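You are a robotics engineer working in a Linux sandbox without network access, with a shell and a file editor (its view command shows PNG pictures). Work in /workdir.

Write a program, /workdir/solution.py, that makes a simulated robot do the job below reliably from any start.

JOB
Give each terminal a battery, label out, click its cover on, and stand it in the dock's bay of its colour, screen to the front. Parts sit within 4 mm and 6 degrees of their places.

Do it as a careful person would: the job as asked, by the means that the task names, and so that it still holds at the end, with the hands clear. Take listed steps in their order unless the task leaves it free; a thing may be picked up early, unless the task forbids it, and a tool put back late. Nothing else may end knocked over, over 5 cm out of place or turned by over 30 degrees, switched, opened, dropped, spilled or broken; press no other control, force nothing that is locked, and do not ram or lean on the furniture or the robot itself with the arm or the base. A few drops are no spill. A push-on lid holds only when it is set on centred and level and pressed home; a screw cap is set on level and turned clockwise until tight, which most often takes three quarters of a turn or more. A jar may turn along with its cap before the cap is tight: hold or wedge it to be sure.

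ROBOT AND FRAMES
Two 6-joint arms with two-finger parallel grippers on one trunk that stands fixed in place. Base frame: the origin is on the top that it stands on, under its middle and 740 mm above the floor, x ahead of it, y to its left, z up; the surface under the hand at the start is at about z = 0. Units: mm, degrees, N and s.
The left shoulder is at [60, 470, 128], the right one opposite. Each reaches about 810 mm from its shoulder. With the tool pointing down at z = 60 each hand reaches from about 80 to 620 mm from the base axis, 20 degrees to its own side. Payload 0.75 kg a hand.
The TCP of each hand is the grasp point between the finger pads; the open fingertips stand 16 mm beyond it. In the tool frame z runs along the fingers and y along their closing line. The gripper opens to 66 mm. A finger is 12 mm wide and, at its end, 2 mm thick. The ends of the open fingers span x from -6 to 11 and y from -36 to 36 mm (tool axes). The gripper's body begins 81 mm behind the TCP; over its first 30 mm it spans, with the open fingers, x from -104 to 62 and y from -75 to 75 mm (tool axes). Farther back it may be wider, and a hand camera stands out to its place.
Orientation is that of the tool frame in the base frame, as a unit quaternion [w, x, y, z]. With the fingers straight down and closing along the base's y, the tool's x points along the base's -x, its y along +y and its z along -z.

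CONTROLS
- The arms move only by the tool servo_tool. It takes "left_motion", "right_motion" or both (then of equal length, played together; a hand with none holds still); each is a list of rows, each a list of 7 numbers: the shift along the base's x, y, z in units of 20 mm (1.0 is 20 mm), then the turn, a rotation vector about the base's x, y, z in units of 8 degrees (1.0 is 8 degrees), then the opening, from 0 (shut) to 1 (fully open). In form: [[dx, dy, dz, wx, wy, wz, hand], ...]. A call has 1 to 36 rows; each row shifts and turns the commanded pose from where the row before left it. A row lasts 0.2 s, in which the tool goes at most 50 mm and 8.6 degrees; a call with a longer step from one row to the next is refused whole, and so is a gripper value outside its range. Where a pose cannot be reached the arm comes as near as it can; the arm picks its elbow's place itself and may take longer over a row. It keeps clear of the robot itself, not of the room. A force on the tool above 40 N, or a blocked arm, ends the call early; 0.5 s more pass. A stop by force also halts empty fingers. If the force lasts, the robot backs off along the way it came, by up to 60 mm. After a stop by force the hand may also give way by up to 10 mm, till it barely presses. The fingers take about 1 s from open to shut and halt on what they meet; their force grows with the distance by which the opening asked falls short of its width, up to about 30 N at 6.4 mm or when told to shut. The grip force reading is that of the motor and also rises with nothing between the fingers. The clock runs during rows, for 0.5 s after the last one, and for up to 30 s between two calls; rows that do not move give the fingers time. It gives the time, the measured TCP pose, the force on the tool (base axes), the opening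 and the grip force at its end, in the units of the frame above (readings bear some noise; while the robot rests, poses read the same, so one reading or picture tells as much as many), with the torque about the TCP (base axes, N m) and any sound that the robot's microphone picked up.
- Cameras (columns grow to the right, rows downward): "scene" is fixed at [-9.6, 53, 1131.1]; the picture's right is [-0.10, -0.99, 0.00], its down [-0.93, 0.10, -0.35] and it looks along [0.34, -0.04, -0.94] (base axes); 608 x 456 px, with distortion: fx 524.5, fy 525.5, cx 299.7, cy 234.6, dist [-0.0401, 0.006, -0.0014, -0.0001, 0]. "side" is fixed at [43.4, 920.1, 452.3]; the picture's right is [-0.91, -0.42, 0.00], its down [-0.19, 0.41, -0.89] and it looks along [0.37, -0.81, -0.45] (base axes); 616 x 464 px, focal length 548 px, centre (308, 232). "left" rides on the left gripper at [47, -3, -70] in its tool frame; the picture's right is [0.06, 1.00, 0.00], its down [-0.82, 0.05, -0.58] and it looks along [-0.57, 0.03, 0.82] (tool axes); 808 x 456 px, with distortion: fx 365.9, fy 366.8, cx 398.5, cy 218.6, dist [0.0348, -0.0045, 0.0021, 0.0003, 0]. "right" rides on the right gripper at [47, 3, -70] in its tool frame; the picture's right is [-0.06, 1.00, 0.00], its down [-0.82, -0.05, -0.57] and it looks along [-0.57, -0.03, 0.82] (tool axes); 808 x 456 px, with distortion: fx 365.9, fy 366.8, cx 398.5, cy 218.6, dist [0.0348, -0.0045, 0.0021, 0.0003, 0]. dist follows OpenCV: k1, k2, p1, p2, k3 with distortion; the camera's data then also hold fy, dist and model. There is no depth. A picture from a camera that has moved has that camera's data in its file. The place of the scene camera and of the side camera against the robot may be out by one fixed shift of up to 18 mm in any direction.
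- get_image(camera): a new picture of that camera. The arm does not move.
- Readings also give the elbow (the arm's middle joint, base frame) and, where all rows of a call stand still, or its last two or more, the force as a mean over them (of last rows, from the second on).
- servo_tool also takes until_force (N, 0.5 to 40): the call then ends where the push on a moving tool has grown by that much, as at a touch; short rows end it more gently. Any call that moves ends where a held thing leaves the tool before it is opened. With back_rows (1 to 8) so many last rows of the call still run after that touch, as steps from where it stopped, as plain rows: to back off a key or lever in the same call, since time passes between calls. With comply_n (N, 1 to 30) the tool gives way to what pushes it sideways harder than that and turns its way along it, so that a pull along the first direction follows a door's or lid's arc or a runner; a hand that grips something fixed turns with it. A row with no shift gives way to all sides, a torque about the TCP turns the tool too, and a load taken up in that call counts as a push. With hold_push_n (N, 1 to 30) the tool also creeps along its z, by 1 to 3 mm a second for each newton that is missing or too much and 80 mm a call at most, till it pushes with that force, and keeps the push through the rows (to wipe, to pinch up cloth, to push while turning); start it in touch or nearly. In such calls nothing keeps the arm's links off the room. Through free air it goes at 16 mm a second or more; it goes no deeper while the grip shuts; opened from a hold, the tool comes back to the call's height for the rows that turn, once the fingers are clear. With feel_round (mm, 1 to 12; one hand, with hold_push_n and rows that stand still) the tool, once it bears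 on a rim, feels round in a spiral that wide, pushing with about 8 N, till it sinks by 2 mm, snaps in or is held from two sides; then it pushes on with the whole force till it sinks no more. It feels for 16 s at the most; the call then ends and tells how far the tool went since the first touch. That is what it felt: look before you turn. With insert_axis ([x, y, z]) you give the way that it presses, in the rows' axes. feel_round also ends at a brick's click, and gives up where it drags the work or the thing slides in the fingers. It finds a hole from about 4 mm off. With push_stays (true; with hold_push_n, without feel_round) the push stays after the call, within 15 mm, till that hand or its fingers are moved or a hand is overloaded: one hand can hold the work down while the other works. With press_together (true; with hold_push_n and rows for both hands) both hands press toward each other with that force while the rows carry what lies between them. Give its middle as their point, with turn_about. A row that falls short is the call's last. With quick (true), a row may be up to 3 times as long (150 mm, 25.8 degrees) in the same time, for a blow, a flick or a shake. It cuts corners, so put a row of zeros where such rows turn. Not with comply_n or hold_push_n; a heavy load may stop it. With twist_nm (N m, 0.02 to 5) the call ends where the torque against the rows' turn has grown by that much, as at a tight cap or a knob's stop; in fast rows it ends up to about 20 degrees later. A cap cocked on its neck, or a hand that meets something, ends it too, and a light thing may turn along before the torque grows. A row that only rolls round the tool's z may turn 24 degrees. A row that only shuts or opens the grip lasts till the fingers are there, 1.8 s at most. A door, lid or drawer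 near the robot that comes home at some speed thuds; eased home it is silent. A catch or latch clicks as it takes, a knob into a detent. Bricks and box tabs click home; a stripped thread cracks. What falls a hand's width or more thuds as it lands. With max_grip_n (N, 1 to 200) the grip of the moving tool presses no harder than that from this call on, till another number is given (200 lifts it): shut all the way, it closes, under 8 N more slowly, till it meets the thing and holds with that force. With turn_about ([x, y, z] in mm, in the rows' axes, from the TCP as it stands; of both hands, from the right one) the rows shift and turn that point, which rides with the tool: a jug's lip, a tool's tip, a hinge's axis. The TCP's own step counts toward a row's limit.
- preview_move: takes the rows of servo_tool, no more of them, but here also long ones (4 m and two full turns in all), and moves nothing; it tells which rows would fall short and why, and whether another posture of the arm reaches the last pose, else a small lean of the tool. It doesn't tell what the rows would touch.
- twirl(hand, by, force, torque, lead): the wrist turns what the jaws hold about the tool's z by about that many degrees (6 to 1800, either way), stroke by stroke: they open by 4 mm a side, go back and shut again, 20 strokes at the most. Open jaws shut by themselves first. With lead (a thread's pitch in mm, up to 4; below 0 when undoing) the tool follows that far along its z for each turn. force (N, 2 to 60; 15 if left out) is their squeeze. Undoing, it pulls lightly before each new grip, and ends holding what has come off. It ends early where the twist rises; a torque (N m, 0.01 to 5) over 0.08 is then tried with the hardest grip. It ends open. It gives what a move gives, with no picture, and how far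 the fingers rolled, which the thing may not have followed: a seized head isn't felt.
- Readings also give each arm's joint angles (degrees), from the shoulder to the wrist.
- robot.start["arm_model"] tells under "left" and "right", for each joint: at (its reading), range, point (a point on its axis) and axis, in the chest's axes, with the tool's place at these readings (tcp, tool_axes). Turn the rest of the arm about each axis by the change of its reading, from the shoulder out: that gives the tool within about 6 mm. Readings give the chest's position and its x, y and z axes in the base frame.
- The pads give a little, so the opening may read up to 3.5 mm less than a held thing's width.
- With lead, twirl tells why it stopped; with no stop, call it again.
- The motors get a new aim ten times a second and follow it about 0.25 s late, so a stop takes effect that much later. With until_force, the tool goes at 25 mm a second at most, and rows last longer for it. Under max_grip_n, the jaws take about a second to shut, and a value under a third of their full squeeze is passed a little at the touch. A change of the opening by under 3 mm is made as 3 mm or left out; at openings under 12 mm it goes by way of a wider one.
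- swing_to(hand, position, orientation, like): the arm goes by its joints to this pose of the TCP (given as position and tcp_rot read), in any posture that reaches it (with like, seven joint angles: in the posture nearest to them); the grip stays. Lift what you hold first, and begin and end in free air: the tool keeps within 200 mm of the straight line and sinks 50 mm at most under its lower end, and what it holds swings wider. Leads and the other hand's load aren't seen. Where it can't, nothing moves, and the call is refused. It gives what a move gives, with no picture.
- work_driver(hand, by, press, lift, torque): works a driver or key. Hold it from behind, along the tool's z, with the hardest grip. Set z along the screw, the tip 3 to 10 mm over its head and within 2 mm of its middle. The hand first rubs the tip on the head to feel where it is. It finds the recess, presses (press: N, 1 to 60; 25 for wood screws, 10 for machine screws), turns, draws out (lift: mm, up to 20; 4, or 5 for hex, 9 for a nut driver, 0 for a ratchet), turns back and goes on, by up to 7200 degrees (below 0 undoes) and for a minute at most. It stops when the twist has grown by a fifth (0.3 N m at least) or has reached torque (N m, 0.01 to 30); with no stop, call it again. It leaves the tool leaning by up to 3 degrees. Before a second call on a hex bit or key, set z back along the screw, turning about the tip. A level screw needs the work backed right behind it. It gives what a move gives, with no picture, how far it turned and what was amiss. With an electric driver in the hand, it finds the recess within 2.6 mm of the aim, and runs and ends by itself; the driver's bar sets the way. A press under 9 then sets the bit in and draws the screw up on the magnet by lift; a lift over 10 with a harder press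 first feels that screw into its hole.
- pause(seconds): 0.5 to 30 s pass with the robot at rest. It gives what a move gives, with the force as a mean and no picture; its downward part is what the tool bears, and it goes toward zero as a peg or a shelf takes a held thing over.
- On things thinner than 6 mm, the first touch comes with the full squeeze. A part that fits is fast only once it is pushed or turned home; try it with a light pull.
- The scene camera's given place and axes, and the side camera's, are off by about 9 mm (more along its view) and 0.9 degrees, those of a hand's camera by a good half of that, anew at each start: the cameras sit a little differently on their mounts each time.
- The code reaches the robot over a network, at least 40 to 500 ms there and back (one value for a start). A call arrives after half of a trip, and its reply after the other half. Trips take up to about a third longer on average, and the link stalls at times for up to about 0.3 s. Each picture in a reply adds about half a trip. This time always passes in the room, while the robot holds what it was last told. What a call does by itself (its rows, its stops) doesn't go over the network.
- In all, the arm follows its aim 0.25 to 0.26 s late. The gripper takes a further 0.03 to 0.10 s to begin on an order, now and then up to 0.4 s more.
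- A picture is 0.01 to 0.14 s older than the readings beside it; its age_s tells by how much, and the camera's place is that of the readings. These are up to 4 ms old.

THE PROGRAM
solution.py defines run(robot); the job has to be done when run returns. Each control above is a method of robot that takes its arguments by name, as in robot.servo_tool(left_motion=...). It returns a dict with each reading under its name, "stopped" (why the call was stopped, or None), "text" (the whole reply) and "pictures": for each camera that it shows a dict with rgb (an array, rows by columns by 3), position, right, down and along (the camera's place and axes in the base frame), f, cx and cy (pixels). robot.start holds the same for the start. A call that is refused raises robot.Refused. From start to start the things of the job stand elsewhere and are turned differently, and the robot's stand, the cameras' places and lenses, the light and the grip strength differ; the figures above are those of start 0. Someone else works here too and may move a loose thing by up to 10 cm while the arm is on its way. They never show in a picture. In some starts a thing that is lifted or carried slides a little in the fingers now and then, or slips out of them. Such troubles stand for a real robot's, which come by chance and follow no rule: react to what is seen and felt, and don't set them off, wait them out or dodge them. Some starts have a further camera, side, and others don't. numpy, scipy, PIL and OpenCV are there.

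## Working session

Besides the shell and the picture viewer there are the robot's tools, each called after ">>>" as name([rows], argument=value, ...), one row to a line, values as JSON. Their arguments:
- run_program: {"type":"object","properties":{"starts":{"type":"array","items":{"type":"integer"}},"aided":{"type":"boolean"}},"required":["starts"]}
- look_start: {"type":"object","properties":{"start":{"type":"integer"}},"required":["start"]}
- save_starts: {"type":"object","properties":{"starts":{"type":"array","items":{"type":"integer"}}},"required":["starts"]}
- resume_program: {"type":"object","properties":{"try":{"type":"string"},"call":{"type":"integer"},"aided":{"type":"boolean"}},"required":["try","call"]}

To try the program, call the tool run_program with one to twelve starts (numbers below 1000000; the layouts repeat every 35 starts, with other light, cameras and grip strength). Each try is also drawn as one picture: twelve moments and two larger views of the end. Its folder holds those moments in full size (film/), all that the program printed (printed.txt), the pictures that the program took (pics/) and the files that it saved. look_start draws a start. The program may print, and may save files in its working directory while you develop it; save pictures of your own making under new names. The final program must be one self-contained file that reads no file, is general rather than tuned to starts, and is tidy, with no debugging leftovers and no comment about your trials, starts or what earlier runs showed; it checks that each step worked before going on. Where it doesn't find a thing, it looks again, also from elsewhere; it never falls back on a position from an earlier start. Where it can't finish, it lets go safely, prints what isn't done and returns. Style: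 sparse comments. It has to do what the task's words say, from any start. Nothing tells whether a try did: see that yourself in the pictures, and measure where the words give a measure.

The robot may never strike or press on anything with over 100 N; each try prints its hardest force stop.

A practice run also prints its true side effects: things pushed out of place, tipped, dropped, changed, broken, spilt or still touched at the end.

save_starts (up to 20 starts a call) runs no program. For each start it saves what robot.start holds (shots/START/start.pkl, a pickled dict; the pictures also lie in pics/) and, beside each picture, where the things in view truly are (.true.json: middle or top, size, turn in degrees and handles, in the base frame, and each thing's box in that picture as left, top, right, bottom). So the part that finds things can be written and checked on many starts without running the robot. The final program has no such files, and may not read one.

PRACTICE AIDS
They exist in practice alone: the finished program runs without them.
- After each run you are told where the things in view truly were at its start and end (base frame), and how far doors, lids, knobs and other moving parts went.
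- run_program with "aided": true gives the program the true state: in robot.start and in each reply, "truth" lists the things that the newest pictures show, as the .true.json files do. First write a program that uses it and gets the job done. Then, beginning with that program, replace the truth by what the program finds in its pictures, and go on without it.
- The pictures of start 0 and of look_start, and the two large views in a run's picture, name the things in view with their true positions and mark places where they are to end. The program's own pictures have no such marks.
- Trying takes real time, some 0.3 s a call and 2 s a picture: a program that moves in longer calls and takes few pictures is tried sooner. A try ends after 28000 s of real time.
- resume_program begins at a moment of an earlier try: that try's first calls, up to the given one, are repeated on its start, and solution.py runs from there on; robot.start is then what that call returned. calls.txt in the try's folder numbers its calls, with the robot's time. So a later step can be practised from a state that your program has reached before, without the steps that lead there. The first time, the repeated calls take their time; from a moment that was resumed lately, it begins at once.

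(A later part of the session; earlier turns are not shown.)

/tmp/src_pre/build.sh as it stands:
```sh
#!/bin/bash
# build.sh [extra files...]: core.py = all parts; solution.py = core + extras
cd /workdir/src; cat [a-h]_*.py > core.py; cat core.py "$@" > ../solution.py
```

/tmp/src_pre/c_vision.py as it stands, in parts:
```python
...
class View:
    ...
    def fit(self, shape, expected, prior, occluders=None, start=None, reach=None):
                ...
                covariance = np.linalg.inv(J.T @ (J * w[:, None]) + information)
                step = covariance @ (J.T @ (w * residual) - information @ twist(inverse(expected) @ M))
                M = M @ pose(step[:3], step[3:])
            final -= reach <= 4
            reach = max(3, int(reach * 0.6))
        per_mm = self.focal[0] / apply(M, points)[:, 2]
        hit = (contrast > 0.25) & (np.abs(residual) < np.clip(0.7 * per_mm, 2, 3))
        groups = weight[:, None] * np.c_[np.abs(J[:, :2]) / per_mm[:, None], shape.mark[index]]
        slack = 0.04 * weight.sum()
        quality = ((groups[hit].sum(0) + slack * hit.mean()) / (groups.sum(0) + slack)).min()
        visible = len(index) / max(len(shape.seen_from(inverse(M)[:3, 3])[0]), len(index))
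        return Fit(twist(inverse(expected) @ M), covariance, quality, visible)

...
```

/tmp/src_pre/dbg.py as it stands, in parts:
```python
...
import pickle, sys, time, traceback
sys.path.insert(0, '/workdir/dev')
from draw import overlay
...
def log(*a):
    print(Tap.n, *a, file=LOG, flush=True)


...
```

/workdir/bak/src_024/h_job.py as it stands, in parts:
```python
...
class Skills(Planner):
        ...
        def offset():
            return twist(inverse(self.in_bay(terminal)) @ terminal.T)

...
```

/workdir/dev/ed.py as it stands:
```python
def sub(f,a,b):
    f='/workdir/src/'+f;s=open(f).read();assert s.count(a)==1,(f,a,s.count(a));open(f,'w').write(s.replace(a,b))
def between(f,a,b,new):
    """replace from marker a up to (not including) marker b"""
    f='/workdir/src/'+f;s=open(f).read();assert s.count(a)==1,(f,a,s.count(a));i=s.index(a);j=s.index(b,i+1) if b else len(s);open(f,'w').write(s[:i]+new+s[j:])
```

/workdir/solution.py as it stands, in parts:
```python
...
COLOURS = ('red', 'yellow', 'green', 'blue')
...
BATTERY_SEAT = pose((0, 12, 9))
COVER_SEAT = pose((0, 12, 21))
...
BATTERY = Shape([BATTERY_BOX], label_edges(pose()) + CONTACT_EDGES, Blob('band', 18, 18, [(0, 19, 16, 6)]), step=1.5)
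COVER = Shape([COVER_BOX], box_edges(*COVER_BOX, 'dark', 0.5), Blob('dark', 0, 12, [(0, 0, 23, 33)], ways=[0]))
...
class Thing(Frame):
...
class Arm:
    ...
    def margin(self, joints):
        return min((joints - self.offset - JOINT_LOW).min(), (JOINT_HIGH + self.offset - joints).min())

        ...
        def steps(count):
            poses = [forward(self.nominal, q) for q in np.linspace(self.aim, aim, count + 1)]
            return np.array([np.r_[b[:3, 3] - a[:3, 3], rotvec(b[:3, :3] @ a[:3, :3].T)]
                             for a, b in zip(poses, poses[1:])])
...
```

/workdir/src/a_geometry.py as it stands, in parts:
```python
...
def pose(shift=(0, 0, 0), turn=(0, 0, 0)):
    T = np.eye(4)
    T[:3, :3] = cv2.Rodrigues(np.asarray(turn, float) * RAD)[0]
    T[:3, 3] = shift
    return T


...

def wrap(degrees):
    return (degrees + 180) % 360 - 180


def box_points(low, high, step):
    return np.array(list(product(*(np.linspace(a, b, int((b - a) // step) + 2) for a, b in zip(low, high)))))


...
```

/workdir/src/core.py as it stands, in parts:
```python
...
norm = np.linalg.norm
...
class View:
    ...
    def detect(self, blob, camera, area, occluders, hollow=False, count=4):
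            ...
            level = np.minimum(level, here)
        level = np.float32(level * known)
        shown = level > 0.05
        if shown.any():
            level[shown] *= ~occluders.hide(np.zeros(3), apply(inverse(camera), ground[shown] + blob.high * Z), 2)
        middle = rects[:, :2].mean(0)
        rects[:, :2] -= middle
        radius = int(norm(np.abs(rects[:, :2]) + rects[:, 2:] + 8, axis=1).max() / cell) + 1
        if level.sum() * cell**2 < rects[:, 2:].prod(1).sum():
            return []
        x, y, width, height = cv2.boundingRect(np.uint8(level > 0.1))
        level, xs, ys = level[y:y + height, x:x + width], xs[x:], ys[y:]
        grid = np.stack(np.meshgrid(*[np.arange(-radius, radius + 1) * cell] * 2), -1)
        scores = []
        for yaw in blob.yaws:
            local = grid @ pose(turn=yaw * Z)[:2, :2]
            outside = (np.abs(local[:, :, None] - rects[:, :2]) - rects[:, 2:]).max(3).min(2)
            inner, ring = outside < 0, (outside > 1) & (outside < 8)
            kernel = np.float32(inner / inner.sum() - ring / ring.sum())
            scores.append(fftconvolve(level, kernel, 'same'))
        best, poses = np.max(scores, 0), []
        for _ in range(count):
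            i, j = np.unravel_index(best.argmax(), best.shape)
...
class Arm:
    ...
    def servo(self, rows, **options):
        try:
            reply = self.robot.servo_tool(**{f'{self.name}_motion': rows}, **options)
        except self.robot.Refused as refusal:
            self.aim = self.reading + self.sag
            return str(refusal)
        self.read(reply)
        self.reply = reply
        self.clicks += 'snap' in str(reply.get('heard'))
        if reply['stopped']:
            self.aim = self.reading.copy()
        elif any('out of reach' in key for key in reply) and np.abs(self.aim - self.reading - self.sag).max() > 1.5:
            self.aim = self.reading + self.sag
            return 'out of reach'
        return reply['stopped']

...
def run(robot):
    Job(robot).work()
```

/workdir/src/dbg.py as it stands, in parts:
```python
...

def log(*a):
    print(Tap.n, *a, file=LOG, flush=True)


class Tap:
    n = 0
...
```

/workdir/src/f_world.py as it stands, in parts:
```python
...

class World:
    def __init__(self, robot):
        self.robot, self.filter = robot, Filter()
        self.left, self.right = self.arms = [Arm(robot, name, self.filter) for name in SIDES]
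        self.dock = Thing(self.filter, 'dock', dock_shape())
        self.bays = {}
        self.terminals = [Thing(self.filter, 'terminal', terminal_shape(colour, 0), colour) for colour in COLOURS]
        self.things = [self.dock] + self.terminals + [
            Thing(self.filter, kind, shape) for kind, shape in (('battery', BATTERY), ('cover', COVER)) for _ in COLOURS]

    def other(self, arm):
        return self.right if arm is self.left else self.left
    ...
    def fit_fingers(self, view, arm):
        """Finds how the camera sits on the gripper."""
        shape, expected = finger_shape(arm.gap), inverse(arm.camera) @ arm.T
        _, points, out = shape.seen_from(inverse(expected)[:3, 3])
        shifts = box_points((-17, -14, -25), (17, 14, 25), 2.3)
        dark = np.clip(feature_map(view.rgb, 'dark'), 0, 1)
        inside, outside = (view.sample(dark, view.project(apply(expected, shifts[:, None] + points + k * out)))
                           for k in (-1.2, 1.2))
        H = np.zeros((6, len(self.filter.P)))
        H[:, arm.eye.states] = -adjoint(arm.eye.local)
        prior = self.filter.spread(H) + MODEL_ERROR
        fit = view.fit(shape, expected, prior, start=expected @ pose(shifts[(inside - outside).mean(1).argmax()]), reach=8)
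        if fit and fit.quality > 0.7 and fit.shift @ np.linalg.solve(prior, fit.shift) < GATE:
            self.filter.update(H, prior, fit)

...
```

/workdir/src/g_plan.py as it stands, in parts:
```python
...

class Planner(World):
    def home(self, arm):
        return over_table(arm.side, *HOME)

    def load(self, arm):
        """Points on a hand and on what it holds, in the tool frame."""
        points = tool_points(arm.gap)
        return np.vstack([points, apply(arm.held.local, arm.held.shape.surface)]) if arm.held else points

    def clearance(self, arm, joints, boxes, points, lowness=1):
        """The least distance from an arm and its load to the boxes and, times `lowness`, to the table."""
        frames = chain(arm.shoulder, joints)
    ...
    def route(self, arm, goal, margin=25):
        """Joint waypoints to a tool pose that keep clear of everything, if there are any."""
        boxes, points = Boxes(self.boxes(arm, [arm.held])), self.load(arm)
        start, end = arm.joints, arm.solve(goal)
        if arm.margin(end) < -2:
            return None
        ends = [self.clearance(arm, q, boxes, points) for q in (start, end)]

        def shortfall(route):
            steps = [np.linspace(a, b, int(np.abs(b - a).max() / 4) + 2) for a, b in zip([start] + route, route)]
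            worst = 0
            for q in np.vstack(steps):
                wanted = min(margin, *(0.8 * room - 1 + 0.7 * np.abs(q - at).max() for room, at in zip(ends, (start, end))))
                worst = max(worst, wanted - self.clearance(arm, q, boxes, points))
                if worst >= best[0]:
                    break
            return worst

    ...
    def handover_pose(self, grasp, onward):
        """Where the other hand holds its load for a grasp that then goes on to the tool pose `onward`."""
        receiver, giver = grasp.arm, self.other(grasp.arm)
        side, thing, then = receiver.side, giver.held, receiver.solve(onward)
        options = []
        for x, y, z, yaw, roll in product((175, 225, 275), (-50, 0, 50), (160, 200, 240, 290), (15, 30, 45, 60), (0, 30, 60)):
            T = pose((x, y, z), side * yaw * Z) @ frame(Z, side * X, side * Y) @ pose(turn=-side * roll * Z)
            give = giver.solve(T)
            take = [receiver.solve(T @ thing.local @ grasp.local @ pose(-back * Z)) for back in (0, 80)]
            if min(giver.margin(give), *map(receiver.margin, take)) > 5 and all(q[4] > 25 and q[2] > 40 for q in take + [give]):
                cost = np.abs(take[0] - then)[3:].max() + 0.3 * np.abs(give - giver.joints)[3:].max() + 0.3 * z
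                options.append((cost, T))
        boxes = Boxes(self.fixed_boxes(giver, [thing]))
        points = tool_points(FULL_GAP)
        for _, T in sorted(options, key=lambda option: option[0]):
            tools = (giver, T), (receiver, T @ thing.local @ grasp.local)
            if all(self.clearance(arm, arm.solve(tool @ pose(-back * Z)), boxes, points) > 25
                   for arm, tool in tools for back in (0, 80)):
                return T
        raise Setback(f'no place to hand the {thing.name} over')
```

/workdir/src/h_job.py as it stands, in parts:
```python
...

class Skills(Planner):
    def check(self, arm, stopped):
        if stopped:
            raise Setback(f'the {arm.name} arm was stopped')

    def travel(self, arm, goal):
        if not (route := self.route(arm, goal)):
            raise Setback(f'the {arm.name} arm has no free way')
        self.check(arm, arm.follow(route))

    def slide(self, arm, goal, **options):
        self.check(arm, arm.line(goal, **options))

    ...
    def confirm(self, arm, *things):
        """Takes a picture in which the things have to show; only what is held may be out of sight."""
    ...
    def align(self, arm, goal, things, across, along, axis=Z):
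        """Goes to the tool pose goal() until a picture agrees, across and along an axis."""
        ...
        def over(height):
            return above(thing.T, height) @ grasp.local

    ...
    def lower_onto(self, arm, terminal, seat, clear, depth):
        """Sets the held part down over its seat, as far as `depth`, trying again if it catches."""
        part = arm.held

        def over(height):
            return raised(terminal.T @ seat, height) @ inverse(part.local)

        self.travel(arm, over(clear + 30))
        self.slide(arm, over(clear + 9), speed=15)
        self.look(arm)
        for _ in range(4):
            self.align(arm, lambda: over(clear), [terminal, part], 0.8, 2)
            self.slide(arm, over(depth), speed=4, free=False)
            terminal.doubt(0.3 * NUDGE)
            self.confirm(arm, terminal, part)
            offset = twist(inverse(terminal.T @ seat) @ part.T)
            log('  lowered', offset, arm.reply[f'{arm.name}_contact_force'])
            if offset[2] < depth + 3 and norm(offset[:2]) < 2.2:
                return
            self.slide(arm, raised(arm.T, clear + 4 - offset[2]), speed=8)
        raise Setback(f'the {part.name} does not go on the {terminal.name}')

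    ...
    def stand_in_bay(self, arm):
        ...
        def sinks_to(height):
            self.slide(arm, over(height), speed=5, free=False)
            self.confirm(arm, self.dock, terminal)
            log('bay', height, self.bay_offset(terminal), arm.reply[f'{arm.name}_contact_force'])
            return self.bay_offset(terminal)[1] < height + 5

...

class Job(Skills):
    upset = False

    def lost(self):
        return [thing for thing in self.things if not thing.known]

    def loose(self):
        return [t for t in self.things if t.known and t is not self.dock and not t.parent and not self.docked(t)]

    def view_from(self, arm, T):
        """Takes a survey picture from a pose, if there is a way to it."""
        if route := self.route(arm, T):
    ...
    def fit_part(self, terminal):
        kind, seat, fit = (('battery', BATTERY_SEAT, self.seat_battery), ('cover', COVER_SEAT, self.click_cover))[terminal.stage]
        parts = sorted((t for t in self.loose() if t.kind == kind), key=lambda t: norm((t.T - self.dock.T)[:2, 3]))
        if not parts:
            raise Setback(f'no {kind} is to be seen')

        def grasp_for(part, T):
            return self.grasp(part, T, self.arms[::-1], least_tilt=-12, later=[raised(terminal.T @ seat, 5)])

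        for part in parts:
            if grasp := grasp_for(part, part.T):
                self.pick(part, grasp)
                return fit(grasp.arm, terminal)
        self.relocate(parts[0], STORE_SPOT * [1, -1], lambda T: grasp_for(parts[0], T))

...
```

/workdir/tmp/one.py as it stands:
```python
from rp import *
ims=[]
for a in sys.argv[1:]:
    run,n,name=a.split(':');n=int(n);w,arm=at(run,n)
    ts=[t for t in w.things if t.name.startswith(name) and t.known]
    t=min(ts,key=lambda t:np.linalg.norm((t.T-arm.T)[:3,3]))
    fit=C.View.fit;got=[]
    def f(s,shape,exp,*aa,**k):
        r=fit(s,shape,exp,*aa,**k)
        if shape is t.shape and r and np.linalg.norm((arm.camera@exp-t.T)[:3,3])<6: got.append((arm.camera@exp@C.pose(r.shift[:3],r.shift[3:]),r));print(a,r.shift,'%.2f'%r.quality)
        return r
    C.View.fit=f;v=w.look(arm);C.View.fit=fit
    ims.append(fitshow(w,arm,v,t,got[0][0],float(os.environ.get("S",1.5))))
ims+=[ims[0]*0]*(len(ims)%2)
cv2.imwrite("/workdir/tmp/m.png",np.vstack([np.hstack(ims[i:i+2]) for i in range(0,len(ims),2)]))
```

View /workdir/tmp/m.png

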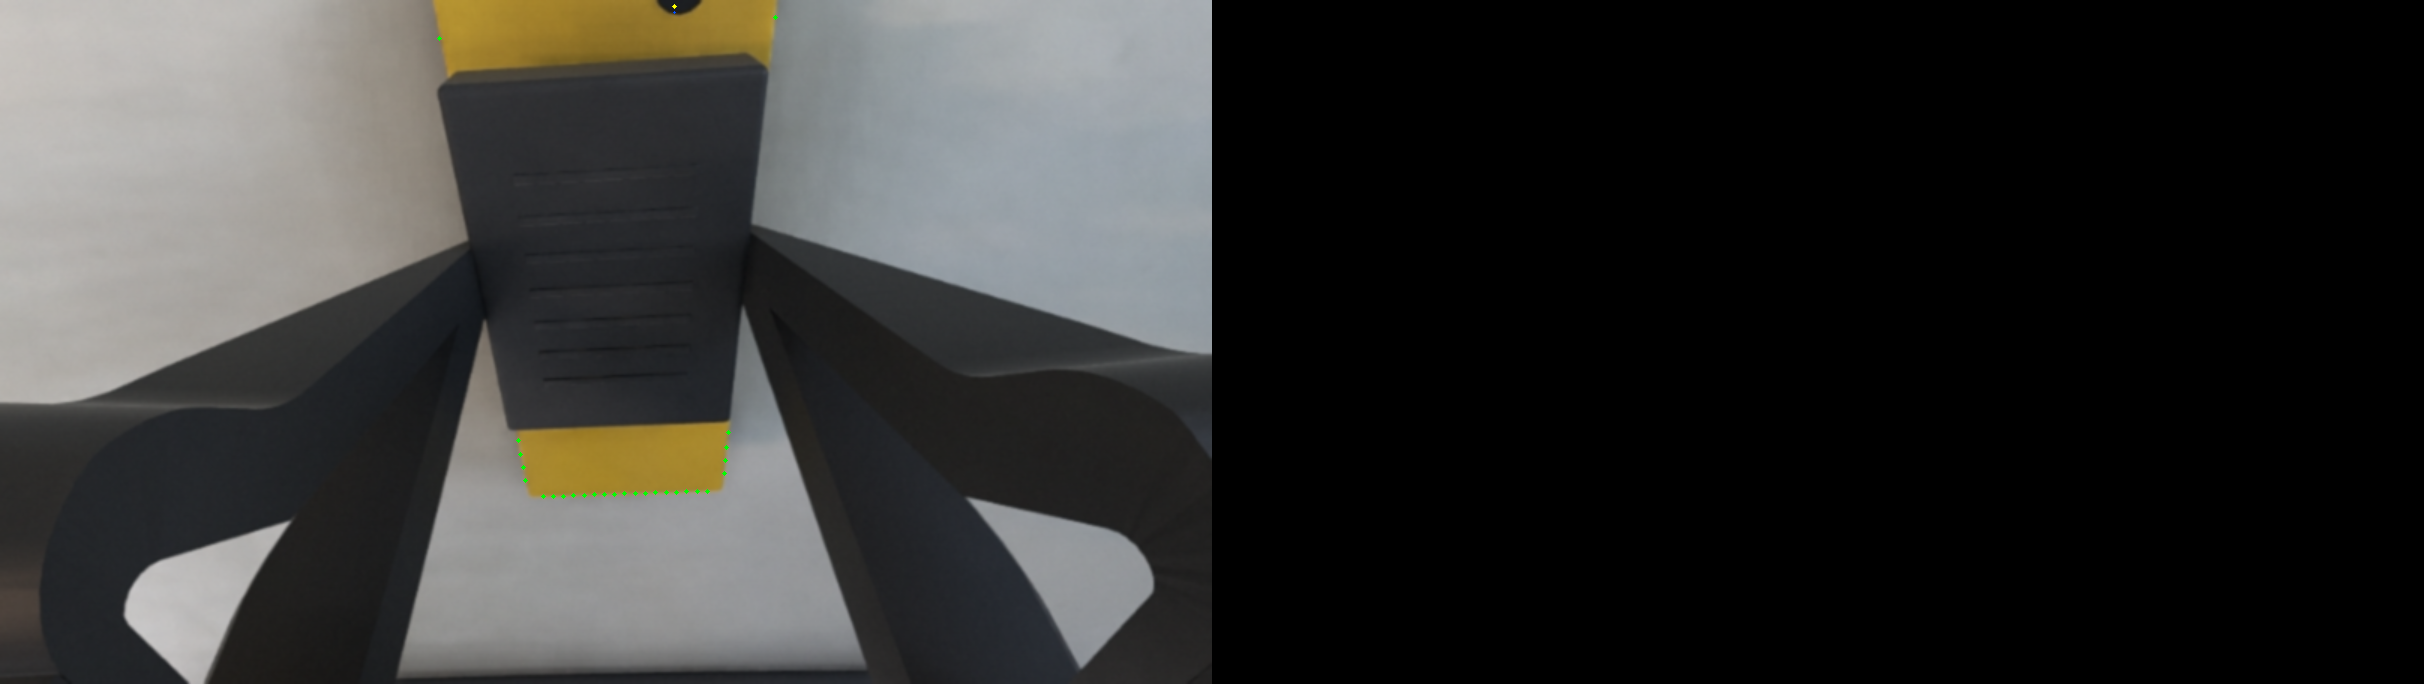

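```bash
cd /workdir; cat > tmp/e.py <<'EOF'
import sys;sys.path.insert(0,'/workdir/dev')
from ed import *
H='h_job.py'
sub(H,'norm(offset[:2]) < 2.2','norm(offset[:2]) < 1.7')
sub(H,'''        self.confirm(arm, self.dock, terminal)
        self.align(arm, lambda: over(47)''','''        self.confirm(arm, self.dock, terminal)
        self.slide(arm, over(60))
        self.align(arm, lambda: over(47)''')
sub('c_vision.py','slack = 0.04 * weight.sum()','slack = max(0.04 * weight.sum(), 2.5)')
EOF
./py tmp/e.py; src/build.sh dbg.py; pkill -f mc.py; grep -c ok tmp/mc1.txt; grep FAIL tmp/mc1.txt; sed -i 's/Pool(4)/Pool(2)/' tmp/qs.py; time ./py tmp/qs.py $(ls -d runs/031_* | xargs -n1 basename); ./py tmp/qs2.py 0 0.7 | cut -c1-260
```

```text
58
[   5    0    1    0    0    2   17   45  119 5171]
[   5    0    0    0    0    1    6   10   52 3029]
('battery', 0, False, '+') 1 ['115:233:ba=0.69']
('battery', 0, False, 'x') 2 ['113:45:ba=0.00', '114:406:ba=0.00']
('cover', 0, False, '+') 6 ['113:74:co=0.63', '116:56:co=0.65', '118:135:co=0.68', '118:147:co=0.68', '119:71:co=0.69', '119:157:co=0.69']
('cover', 0, False, '.') 1 ['118:137:co=0.61']
('cover', 0, False, 'x') 3 ['117:62:co=0.00', '118:432:co=0.00', '120:529:co=0.62']
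('terminal', 0, False, '+') 6 ['116:121:re=0.64', '120:77:gr=0.70', '120:83:gr=0.70', '120:96:gr=0.70', '120:360:bl=0.65', '121:212:re=0.69']
('terminal', 0, False, 'x') 3 ['112:278:bl=0.03', '115:146:bl=0.63', '120:65:gr=0.53']
('terminal', 1, False, 'x') 1 ['118:459:ye=0.69']
('terminal', 2, False, 'x') 2 ['118:549:gr=0.20', '122:406:gr=0.56']
real	2m26.358s
user	4m24.422s
sys	0m16.789s
```

```bash
cd /workdir; grep -v ' sag' runs/031_start118/log.txt | tail -9 | cut -c1-120; S=0.9 ./py tmp/one.py 031_start118:549:green 031_start122:406:green 031_start120:65:green 031_start120:529:cover
```

```text
545   align [ 1.1 -0.7  1.8] 0.4
547 look l +.++. 0.1s
547   align [-0.5 -1.3 -1.5] 0.5
549 look l +.+x. 0.1s
549 bay 20 [-0.2 20.9 -0.2  0.1 -0.4  0.2] [0.7, -1.1, 1.9]
551 look l ++++. 0.1s
551 bay -1 [ 0.7 -0.5 -0.6  0.3 -0.3  0.3] [-0.7, 0.8, 1.5]
554 look l +++++ 0.1s
554 docked [ 0.9 -1.  -0.2  0.8 -0.4 -0. ]
031_start118:549:green [-0.  -0.1 -0.1 -0.  -0.   0. ] 0.20
031_start122:406:green [ 0.  -0.1 -0.1 -0.  -0.  -0. ] 0.56
031_start120:65:green [ 0.1  0.2 -0.3  0.1 -0.1 -0. ] 0.53
031_start120:65:green [ 0.3  0.5 -0.4  0.  -0.1 -0.1] 0.45
031_start120:529:cover [-0.3 -0.1 -0.1  0.   0.  -0.1] 0.62
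```

View /workdir/tmp/m.png

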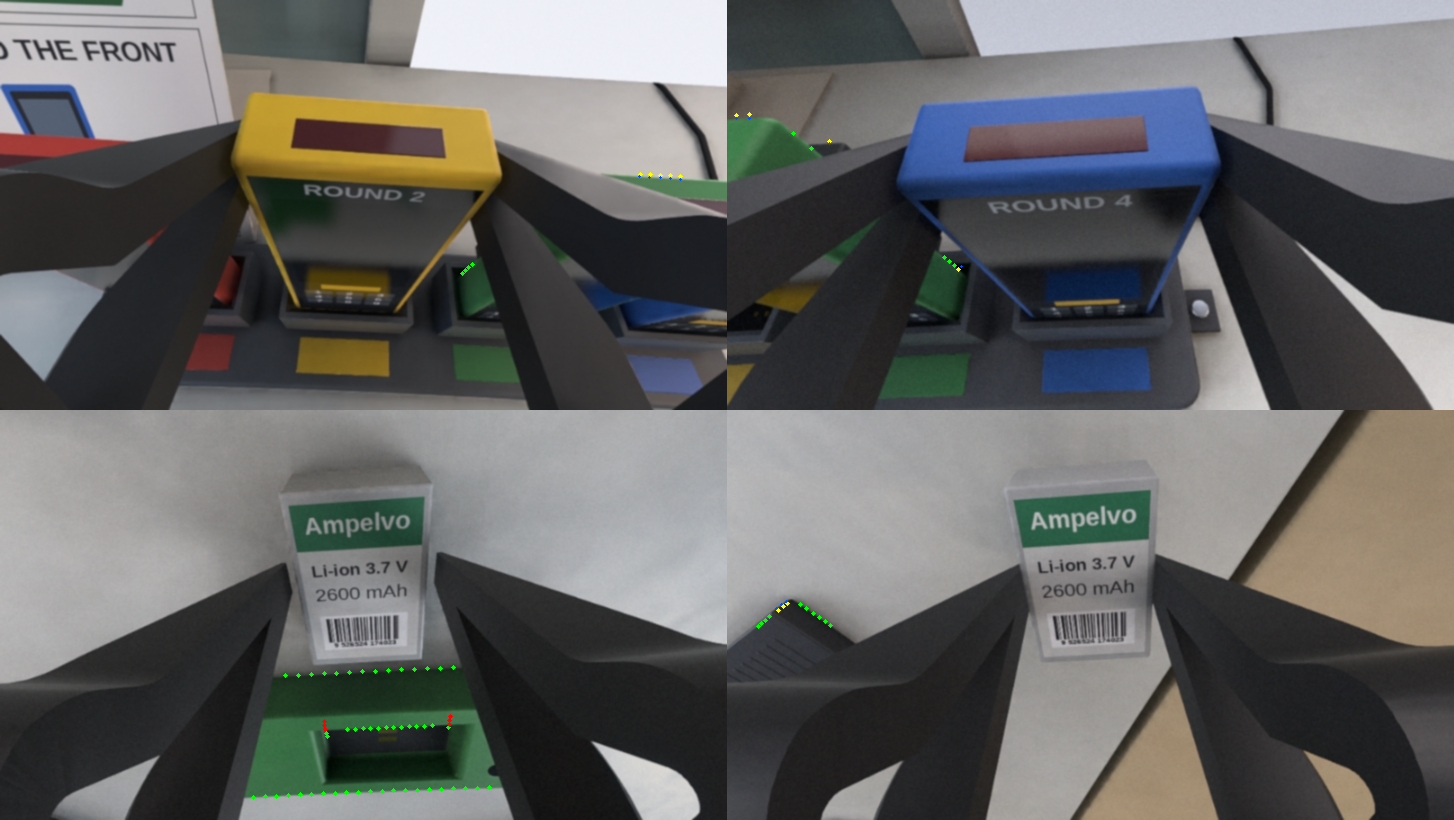

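```bash
cd /workdir; cat > tmp/e.py <<'EOF'
import sys;sys.path.insert(0,'/workdir/dev')
from ed import *
sub('c_vision.py','''        if level.sum() * cell**2 < rects[:, 2:].prod(1).sum():
            return []
        x, y, width, height = cv2.boundingRect(np.uint8(level > 0.1))
        level, xs, ys = level[y:y + height, x:x + width], xs[x:], ys[y:]
''','''        x, y, width, height = cv2.boundingRect(np.uint8(level > 0.1))
        level, xs, ys = level[y:y + height, x:x + width], xs[x:], ys[y:]
        if level.sum() * cell**2 < rects[:, 2:].prod(1).sum():
            return []
''')
sub('e_arm.py','''        self.reply = reply
''','''        log('reply', self, reply)
''')
sub('dbg.py','''def log(*a):
''','''def log(*a):
    if a[0] == 'reply':
        a[1].reply = a[2]
        return
''')
EOF
./py tmp/e.py; cat > dev/final.py <<'EOF'
import re,ast,subprocess
subprocess.run(['/workdir/src/build.sh'])
s=''.join(l for l in open('/workdir/src/core.py') if not re.match(r'\s+log\(',l))
assert 'log(' not in s.replace('np.log(','')
ast.parse(s);open('/workdir/solution.py','w').write(s.rstrip()+'\n')
print(len(s.split('\n')),'lines; longest',max(map(len,s.split('\n'))))
t=ast.parse(s);names=re.findall(r'\w+',s)
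defs=[n.name for n in ast.walk(t) if isinstance(n,(ast.FunctionDef,ast.ClassDef))]+[n.id for n in ast.walk(t) if isinstance(n,ast.Name) and isinstance(n.ctx,ast.Store)]+[n.attr for n in ast.walk(t) if isinstance(n,ast.Attribute) and isinstance(n.ctx,ast.Store)]
print('used once:',{d for d in defs if names.count(d)==1})
for f in ast.walk(t):
    if isinstance(f,ast.FunctionDef):
        st={n.id for n in ast.walk(f) if isinstance(n,ast.Name) and isinstance(n.ctx,ast.Store)}|{a.arg for a in f.args.args}
        ld={n.id for n in ast.walk(f) if isinstance(n,ast.Name) and isinstance(n.ctx,ast.Load)}
        if u:=st-ld-{'_','self'}: print('unused in',f.name,u)
EOF
./py dev/final.py; awk 'length>120{print FILENAME": "FNR": "length}' solution.py; grep -n '#' solution.py | grep -v -- '-----' | wc -l
```

```text
1673 lines; longest 129
used once: {'wrap'}
solution.py: 821: 121
solution.py: 864: 123
solution.py: 1091: 124
solution.py: 1211: 126
solution.py: 1215: 128
solution.py: 1574: 129
24
```

```bash
cd /workdir; for n in 821 864 1091 1211 1215 1574; do sed -n "${n}p" solution.py; done; cat > tmp/e.py <<'EOF'
import sys;sys.path.insert(0,'/workdir/dev')
from ed import *
between('a_geometry.py','def wrap(','def box_points(','')
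sub('f_world.py','''        self.things = [self.dock] + self.terminals + [
            Thing(self.filter, kind, shape) for kind, shape in (('battery', BATTERY), ('cover', COVER)) for _ in COLOURS]
''','''        batteries = [Thing(self.filter, 'battery', BATTERY) for _ in COLOURS]
        covers = [Thing(self.filter, 'cover', COVER) for _ in COLOURS]
        self.things = [self.dock] + self.terminals + batteries + covers
''')
sub('f_world.py','''        fit = view.fit(shape, expected, prior, start=expected @ pose(shifts[(inside - outside).mean(1).argmax()]), reach=8)
''','''        start = expected @ pose(shifts[(inside - outside).mean(1).argmax()])
        fit = view.fit(shape, expected, prior, start=start, reach=8)
''')
sub('g_plan.py','''                wanted = min(margin, *(0.8 * room - 1 + 0.7 * np.abs(q - at).max() for room, at in zip(ends, (start, end))))
''','''                wanted = min(margin, *(0.8 * room - 1 + 0.7 * np.abs(q - at).max() for at, room in ends))
''')
sub('g_plan.py','ends = [self.clearance(arm, q, boxes, points) for q in (start, end)]','ends = [(q, self.clearance(arm, q, boxes, points)) for q in (start, end)]')
sub('g_plan.py','''        for x, y, z, yaw, roll in product((175, 225, 275), (-50, 0, 50), (160, 200, 240, 290), (15, 30, 45, 60), (0, 30, 60)):
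            T = pose((x, y, z), side''','''        spots = product((175, 225, 275), (-50, 0, 50), (160, 200, 240, 290))
        for (x, y, z), yaw, roll in product(spots, (15, 30, 45, 60), (0, 30, 60)):
            T = pose((x, y, z), side''')
sub('g_plan.py','''            if min(giver.margin(give), *map(receiver.margin, take)) > 5 and all(q[4] > 25 and q[2] > 40 for q in take + [give]):
''','''            bent = all(q[4] > 25 and q[2] > 40 for q in take + [give])
            if bent and min(giver.margin(give), *map(receiver.margin, take)) > 5:
''')
sub('h_job.py','''        kind, seat, fit = (('battery', BATTERY_SEAT, self.seat_battery), ('cover', COVER_SEAT, self.click_cover))[terminal.stage]
''','''        steps = ('battery', BATTERY_SEAT, self.seat_battery), ('cover', COVER_SEAT, self.click_cover)
        kind, seat, fit = steps[terminal.stage]
''')
sub('f_world.py','''class World:
''','''class World:
    """Keeps track of the arms and the things by the hand cameras."""

''')
sub('g_plan.py','''class Planner(World):
''','''class Planner(World):
    """Chooses grasps, places and ways; it moves nothing."""

''')
sub('h_job.py','''class Skills(Planner):
''','''class Skills(Planner):
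    """Single steps; each checks its result and raises Setback if it is amiss."""

''')
sub('h_job.py','''class Job(Skills):
''','''class Job(Skills):
    """Picks the next step from how things stand, so that it can go on after any setback."""

''')
EOF
./py tmp/e.py; ./py dev/final.py; sed -n '/^# -* skills/,$p' solution.py
```

```text
            Thing(self.filter, kind, shape) for kind, shape in (('battery', BATTERY), ('cover', COVER)) for _ in COLOURS]
        fit = view.fit(shape, expected, prior, start=expected @ pose(shifts[(inside - outside).mean(1).argmax()]), reach=8)
                wanted = min(margin, *(0.8 * room - 1 + 0.7 * np.abs(q - at).max() for room, at in zip(ends, (start, end))))
        for x, y, z, yaw, roll in product((175, 225, 275), (-50, 0, 50), (160, 200, 240, 290), (15, 30, 45, 60), (0, 30, 60)):
            if min(giver.margin(give), *map(receiver.margin, take)) > 5 and all(q[4] > 25 and q[2] > 40 for q in take + [give]):
        kind, seat, fit = (('battery', BATTERY_SEAT, self.seat_battery), ('cover', COVER_SEAT, self.click_cover))[terminal.stage]
1682 lines; longest 120
used once: set()
# ---------------------------------------------------------------- skills

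class Skills(Planner):
    """Single steps; each checks its result and raises Setback if it is amiss."""

    def check(self, arm, stopped):
        if stopped:
            raise Setback(f'the {arm.name} arm was stopped')

    def travel(self, arm, goal):
        if not (route := self.route(arm, goal)):
            raise Setback(f'the {arm.name} arm has no free way')
        self.check(arm, arm.follow(route))

    def slide(self, arm, goal, **options):
        self.check(arm, arm.line(goal, **options))

    def parked(self, arm):
        return norm(arm.miss(self.home(arm))[0]) < 30

    def park(self, arm):
        if not self.parked(arm):
            if not self.route(arm, self.home(arm)):
                self.travel(self.other(arm), self.home(self.other(arm)))
            self.travel(arm, self.home(arm))

    def confirm(self, arm, *things):
        """Takes a picture in which the things have to show; only what is held may be out of sight."""
        view = self.look(arm)
        for thing in things:
            if thing.seen is False or not (thing.seen or thing.parent):
                if not thing.parent and thing is not self.dock:
                    thing.lose()
                raise Setback(f'the {thing.name} is not where it was')
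        return view

    def align(self, arm, goal, things, across, along, axis=Z):
        """Goes to the tool pose goal() until a picture agrees, across and along an axis."""
        for attempt in range(10):
            shift, turn = arm.miss(goal())
            if norm(np.cross(shift, axis)) > 20 or turn > 15:
                raise Setback(f'the {things[0].name} has moved')
            self.slide(arm, goal(), speed=15)
            self.confirm(arm, *things)
            shift, turn = arm.miss(goal())
            if max(norm(np.cross(shift, axis)) / across, abs(shift @ axis) / along, turn / 1.2) < 1 + 0.1 * attempt:
                return
        raise Setback(f'the {arm.name} arm does not settle')

    def clasp(self, arm, thing):
        """Shuts the fingers on a thing, which centres it between them."""
        local = inverse(arm.T) @ thing.T
        across = local[:3, np.abs(local[1, :3]).argmax()]
        local[:3, :3] = pose(turn=np.cross(across, Y) * np.sign(across[1]) / RAD)[:3, :3] @ local[:3, :3]
        span = apply(local, thing.shape.surface)[:, 1]
        local[1, 3] -= (span.min() + span.max()) / 2
        self.check(arm, arm.grip(0))
        if not -4.5 < arm.gap - np.ptp(span) < 2:
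            raise Setback(f'the grip on the {thing.name} failed')
        thing.assume(arm.T @ local, (0.4, 1, 1, 1, 0.5, 0.5), arm)
        arm.held = thing

    def release(self, arm, T, sigma):
        thing, arm.held = arm.held, None
        thing.assume(T, sigma)
        self.check(arm, arm.grip(arm.gap + 9.5))

    def pick(self, thing, grasp):
        arm = grasp.arm

        def over(height):
            return above(thing.T, height) @ grasp.local

        self.park(self.other(arm))
        arm.opening = grasp.gap / FULL_GAP
        self.travel(arm, over(HOVER))
        view = self.confirm(arm, thing)
        if thing.kind == 'cover' and self.shows_inside(view, arm, thing) != thing.upturned:
            thing.assume(thing.T @ pose(COVER_BOX[1][2] * Z, 180 * Y), np.ones(6))
            raise Setback('the cover lies the other way up')
        top = apply(thing.T, thing.shape.surface)[:, 2].max()
        clear = min(top - apply(over(0), FINGERTIP)[2] + 6, 38)
        self.align(arm, lambda: over(clear), [thing], 2.5, 4)
        self.align(arm, lambda: over(0), [thing], 1.8, 1.3)
        self.clasp(arm, thing)
        self.slide(arm, over(35))
        self.confirm(arm, thing)

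    def put_down(self, arm, T):
        thing = arm.held
        self.park(self.other(arm))
        self.travel(arm, raised(T, 30) @ inverse(thing.local))
        self.look(arm)
        self.slide(arm, raised(T, 6) @ inverse(thing.local), speed=12)
        self.look(arm)
        arm.line(raised(T, -0.5) @ inverse(thing.local), speed=4, free=False)
        self.release(arm, thing.T, ON_TABLE)
        thing.assume(thing.settled(), JUST_PLACED)
        self.slide(arm, arm.T @ pose(-HOVER * Z) if abs(T[2, 0]) > 0.3 else raised(arm.T, HOVER))
        self.confirm(arm, thing)

    def set_aside(self, arm):
        thing = arm.held
        hold = Grasp(arm, inverse(thing.local), FULL_GAP)
        for T in self.free_places(thing, WORK_SPOT if thing.kind == 'terminal' else STORE_SPOT * [1, arm.side]):
            if self.can_take(thing, hold, T, 5):
                return self.put_down(arm, T)
        raise NoPlace(f'no place for the {thing.name}')

    def slide_clear(self, thing):
        """Slides a thing under the fingertips to where it can be taken."""
        (arm, local, gap), T = self.drag(thing)
        self.park(self.other(arm))
        arm.opening = gap / FULL_GAP
        self.travel(arm, raised(thing.T @ local, HOVER))
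        self.confirm(arm, thing)
        self.align(arm, lambda: raised(thing.T @ local, 5), [thing], 3, 2)
        thing.assume(T, ON_TABLE)
        thing.lose()
        self.check(arm, arm.wipe(raised(T @ local, 5), 5))
        arm.opening = 1.0

    def lower_onto(self, arm, terminal, seat, clear, depth):
        """Sets the held part down over its seat, as far as `depth`, trying again if it catches."""
        part = arm.held

        def over(height):
            return raised(terminal.T @ seat, height) @ inverse(part.local)

        self.travel(arm, over(clear + 30))
        self.slide(arm, over(clear + 9), speed=15)
        self.look(arm)
        for _ in range(4):
            self.align(arm, lambda: over(clear), [terminal, part], 0.8, 2)
            self.slide(arm, over(depth), speed=4, free=False)
            terminal.doubt(0.3 * NUDGE)
            self.confirm(arm, terminal, part)
            offset = twist(inverse(terminal.T @ seat) @ part.T)
            if offset[2] < depth + 3 and norm(offset[:2]) < 1.7:
                return
            self.slide(arm, raised(arm.T, clear + 4 - offset[2]), speed=8)
        raise Setback(f'the {part.name} does not go on the {terminal.name}')

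    def attach(self, part, terminal, seat):
        """Makes a part that sits in its place one with the terminal; False if it does not sit there."""
        offset = twist(inverse(terminal.T @ seat) @ part.T)
        if norm(offset[:3]) > 3 or norm(offset[3:]) > 4.5:
            return False
        self.things.remove(part)
        terminal.stage += 1
        terminal.shape = terminal_shape(terminal.colour, terminal.stage)
        return True

    def leave_on(self, arm, terminal, seat):
        part = arm.held
        self.release(arm, terminal.T @ seat, (2, 2, 2, 3, 3, 3))
        self.slide(arm, raised(arm.T, 20))
        terminal.doubt(NUDGE)
        self.confirm(arm, terminal, part)
        if not self.attach(part, terminal, seat):
            raise Setback(f'the {part.name} does not sit in its place')
        self.slide(arm, raised(arm.T, 20))

    def seat_battery(self, arm, terminal):
        tips = apply(inverse(arm.held.local), FINGERTIP)[2]
        self.lower_onto(arm, terminal, BATTERY_SEAT, 15, np.clip(15.5 - tips, 2, 7))
        self.leave_on(arm, terminal, BATTERY_SEAT)

    def click_cover(self, arm, terminal):
        seat = COVER_SEAT @ pose(turn=180 * Z * (arm.held.local[0, 1] < 0))
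        clicks = arm.clicks
        self.lower_onto(arm, terminal, seat, 9, 0.5)
        rest = arm.aim
        for force in (14, 20, 26, 32):
            self.check(arm, arm.push(rest, -force * Z))
            if arm.clicks > clicks:
                break
        else:
            raise Setback('the cover did not click')
        self.check(arm, arm.push(rest, 0 * Z))
        self.leave_on(arm, terminal, seat)

    def hand_over(self, grasp, onward):
        receiver, giver = grasp.arm, self.other(grasp.arm)
        thing = giver.held
        T = self.handover_pose(grasp, onward)
        self.travel(giver, T)
        receiver.opening = 1.0

        def behind(distance):
            return thing.T @ grasp.local @ pose(-distance * Z)

        self.travel(receiver, behind(80))
        if thing.kind == 'battery':
            # Its ends look alike until the label shows.
            self.look(receiver)
            swap = pose(turn=180 * Z * (thing.seen is False))
            thing.local, grasp = thing.local @ swap, grasp._replace(local=swap @ grasp.local)
        self.confirm(receiver, thing)
        axis = receiver.T[:3, 2]
        self.align(receiver, lambda: behind(40), [thing], 2.5, 4, axis)
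        self.align(receiver, lambda: behind(0), [thing], 1.8, 2, axis)
        self.clasp(receiver, thing)
        giver.held = None
        self.check(giver, giver.grip(FULL_GAP))
        self.slide(giver, giver.T @ pose(-70 * Z))
        self.confirm(receiver, thing)

    def turn_over(self, thing, grasp):
        self.pick(thing, grasp)
        opposite = self.opposite_grasp(grasp.arm)
        self.hand_over(opposite, self.home(opposite.arm))
        self.set_aside(opposite.arm)

    def bay_offset(self, terminal):
        return twist(inverse(self.in_bay(terminal)) @ terminal.T)

    def docked(self, terminal):
        if terminal.stage < 2 or terminal.parent or not terminal.known:
            return False
        offset = self.bay_offset(terminal)
        return abs(offset[1]) < 5 and norm(offset[:3]) < 9 and norm(offset[3:]) < 8

    def stand_in_bay(self, arm):
        terminal = arm.held

        def over(height):
            return self.in_bay(terminal, height) @ inverse(terminal.local)

        def sinks_to(height):
            self.slide(arm, over(height), speed=5, free=False)
            self.confirm(arm, self.dock, terminal)
            return self.bay_offset(terminal)[1] < height + 5

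        self.park(self.other(arm))
        self.travel(arm, over(62))
        self.confirm(arm, self.dock, terminal)
        self.slide(arm, over(60))
        self.align(arm, lambda: over(47), [self.dock, terminal], 4, 5)
        for _ in range(4):
            self.align(arm, lambda: over(36), [self.dock, terminal], 1.2, 3)
            if sinks_to(20) and sinks_to(-1):
                break
            self.slide(arm, raised(arm.T, 40 - self.bay_offset(terminal)[1]), speed=8)
        else:
            raise Setback(f'the {terminal.name} does not go into its bay')
        self.release(arm, self.in_bay(terminal), (1, 2, 1, 1.5, 1.5, 1.5))
        self.slide(arm, arm.T @ pose(-70 * Z))
        self.confirm(arm, self.dock, terminal)
        if not self.docked(terminal):
            raise Setback(f'the {terminal.name} does not stand in its bay')


# ---------------------------------------------------------------- the job

# Views of the table, as arguments of over_table.
DOCK_VIEWS = ((48, 310, 290, -8, 0), (62, 300, 290, -5, -30), (35, 300, 310, -5, 35), (50, 260, 330, 10, 0))
TABLE_VIEWS = ((45, 220, 280, -20, 0), (60, 280, 280, -20, -45), (60, 280, 280, -20, -90), (30, 280, 280, -20, 0),
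               (15, 340, 280, -20, 45), (75, 220, 280, 0, -45), (0, 220, 280, 15, 90))
# The steps that a terminal may take, a failed one counting twice.
PATIENCE = 24


class Job(Skills):
    """Picks the next step from how things stand, so that it can go on after any setback."""

    upset = False

    def lost(self):
        return [thing for thing in self.things if not thing.known]

    def loose(self):
        return [t for t in self.things if t.known and t is not self.dock and not t.parent and not self.docked(t)]

    def view_from(self, arm, T):
        """Takes a survey picture from a pose, if there is a way to it."""
        if route := self.route(arm, T):
            self.check(arm, arm.follow(route))
            self.look(arm, survey=True)
        return bool(route)

    def survey(self):
        for arm in self.arms:
            self.park(arm)
        for arm in self.arms:
            for view in DOCK_VIEWS:
                self.view_from(arm, over_table(arm.side, *view))
                if arm.has_seen_dock:
                    break
            self.park(arm)
        for i, view in enumerate(TABLE_VIEWS):
            if i < 4 or self.lost():
                for arm in self.arms:
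                    self.view_from(arm, over_table(arm.side, *view))

    def look_round(self, thing):
        """Looks at a thing's place from several sides, till two views agree on how it lies."""
        sightings = 0
        for arm, T in self.viewpoints(thing.T[:3, 3] * [1, 1, 0]):
            self.park(self.other(arm))
            if not self.view_from(arm, T):
                continue
            if thing.seen is False:
                thing.lose()
            sightings = sightings + bool(thing.seen) if thing.known else 0
            if sightings == 2:
                break
        if thing.known:
            thing.astray = False
            if not thing.awry():
                thing.assume(thing.settled(), JUST_PLACED)

    def find_lost(self):
        """Looks where each lost thing was last, and then over the whole table."""
        for thing in self.lost():
            if thing.astray:
                self.look_round(thing)
        if self.lost():
            self.survey()
        for thing in self.things:
            if thing.known and thing.astray:
                self.look_round(thing)
        for part, terminal in product(self.loose(), self.loose()):
            if (part.kind, terminal.kind, terminal.stage) == ('battery', 'terminal', 0):
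                self.attach(part, terminal, BATTERY_SEAT)

    def relocate(self, thing, near, suits=lambda T: True):
        if not (grasp := self.grasp(thing, thing.T)):
            self.slide_clear(thing)
            return self.find_lost()
        if thing.upturned:
            return self.turn_over(thing, grasp)
        for T in self.free_places(thing, near):
            if (thing.roll % 180 or suits(T)) and (grasp := self.grasp(thing, thing.T, later=[T])):
                self.pick(thing, grasp)
                return self.put_down(grasp.arm, T)
        raise NoPlace(f'no place for the {thing.name}')

    def store(self, thing, suits):
        self.relocate(thing, STORE_SPOT * np.sign([1, thing.T[1, 3]]), suits)

    def lay_out(self, terminal):
        """Brings a terminal to where both hands reach it; if there is no room, clears a thing away."""
        try:
            self.relocate(terminal, WORK_SPOT, lambda T: self.workable(terminal, T, spare=5))
        except NoPlace:
            thing = min(self.loose(), key=lambda t: (t is terminal, norm(t.T[:2, 3] - WORK_SPOT)))
            self.store(thing, lambda T: norm(T[:2, 3] - WORK_SPOT) > 200)

    def fit_part(self, terminal):
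        steps = ('battery', BATTERY_SEAT, self.seat_battery), ('cover', COVER_SEAT, self.click_cover)
        kind, seat, fit = steps[terminal.stage]
        parts = sorted((t for t in self.loose() if t.kind == kind), key=lambda t: norm((t.T - self.dock.T)[:2, 3]))
        if not parts:
            raise Setback(f'no {kind} is to be seen')

        def grasp_for(part, T):
            return self.grasp(part, T, self.arms[::-1], least_tilt=-12, later=[raised(terminal.T @ seat, 5)])

        for part in parts:
            if grasp := grasp_for(part, part.T):
                self.pick(part, grasp)
                return fit(grasp.arm, terminal)
        self.relocate(parts[0], STORE_SPOT * [1, -1], lambda T: grasp_for(parts[0], T))

    def deliver(self, terminal):
        """Takes a finished terminal to its bay, but first moves what would then be shut in."""
        docked = [(self.in_bay(terminal), *solid) for solid in terminal.shape.solids]
        for thing in self.loose():
            if thing is not terminal and self.grasp(thing, thing.T) and not self.grasp(thing, thing.T, extra=docked):
                return self.store(thing, lambda T: self.grasp(thing, T, extra=docked))
        grasp = self.docking_grasp(terminal)
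        if self.can_take(terminal, grasp, terminal.T, 1.5):
            self.pick(terminal, grasp)
        else:
            self.pick(terminal, Grasp(self.other(grasp.arm), BACK_GRASP, FULL_GAP))
            self.hand_over(grasp, self.in_bay(terminal, 60) @ grasp.local)
        self.stand_in_bay(grasp.arm)

    def advance(self, terminal):
        if self.docked(terminal):
            return
        if not terminal.known or not self.dock.known:
            raise Setback(f'the {terminal.name} or its bay is not to be seen')
        ready = terminal.stage == 2 and self.workable(terminal, terminal.T)
        awry = [t for t in self.loose() if (t.awry() or t.upturned) and not (t is terminal and ready)]
        thing = max(awry, key=lambda t: apply(t.T, t.shape.surface)[:, 2].mean(), default=terminal)
        if thing is not terminal:
            self.relocate(thing, thing.T[:2, 3])
        elif awry or not self.workable(terminal, terminal.T):
            self.lay_out(terminal)
        elif terminal.stage < 2:
            self.fit_part(terminal)
        else:
            self.deliver(terminal)

    def back_off(self, arm):
        goal = raised(arm.T, 45) if arm.held else arm.T @ pose(-60 * Z)
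        boxes, points = Boxes(self.boxes(arm, [arm.held])), self.load(arm)
        now, then = (self.clearance(arm, arm.solve(T), boxes, points) for T in (arm.T, goal))
        if not self.parked(arm) and arm.margin(arm.solve(goal)) > -5 and then > min(now, 20) - 3:
            arm.line(goal, speed=12)

    def recover(self):
        """Frees the hands, finds what has gone astray and puts down what is still held."""
        for arm in self.arms:
            arm.grip(0 if arm.held else arm.gap + 8)
            if arm.held and arm.gap < 8:
                arm.held.lose()
                arm.held = None
        for arm in sorted(self.arms, key=lambda arm: bool(arm.held)):
            self.back_off(arm)
            arm.opening = float(not arm.held)
        self.find_lost()
        for arm in self.arms:
            if arm.held:
                self.set_aside(arm)

    def attempt(self, step, *arguments):
        try:
            if self.upset:
                self.recover()
            self.upset = False
            step(*arguments)
        except Setback as setback:
            print(setback)
            self.upset = True
        return not self.upset

    def finish(self):
        for arm in self.arms:
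            self.park(arm)

    def work(self):
        self.attempt(self.survey)
        effort = dict.fromkeys(self.terminals, 0)
        while waiting := [t for t in self.terminals if not self.docked(t) and effort[t] < PATIENCE]:
            terminal = min(waiting, key=lambda t: (-t.stage, norm(t.T[:2, 3] - WORK_SPOT)))
            effort[terminal] += 1 if self.attempt(self.advance, terminal) else 2
        any(self.attempt(self.finish) for _ in range(3))
        for terminal in self.terminals:
            if not self.docked(terminal):
                missing = ('has no battery, has no cover and ', 'has no cover and ', '')[terminal.stage]
                print(f'Not done: the {terminal.name} {missing}is not in its bay.')


def run(robot):
    Job(robot).work()
```

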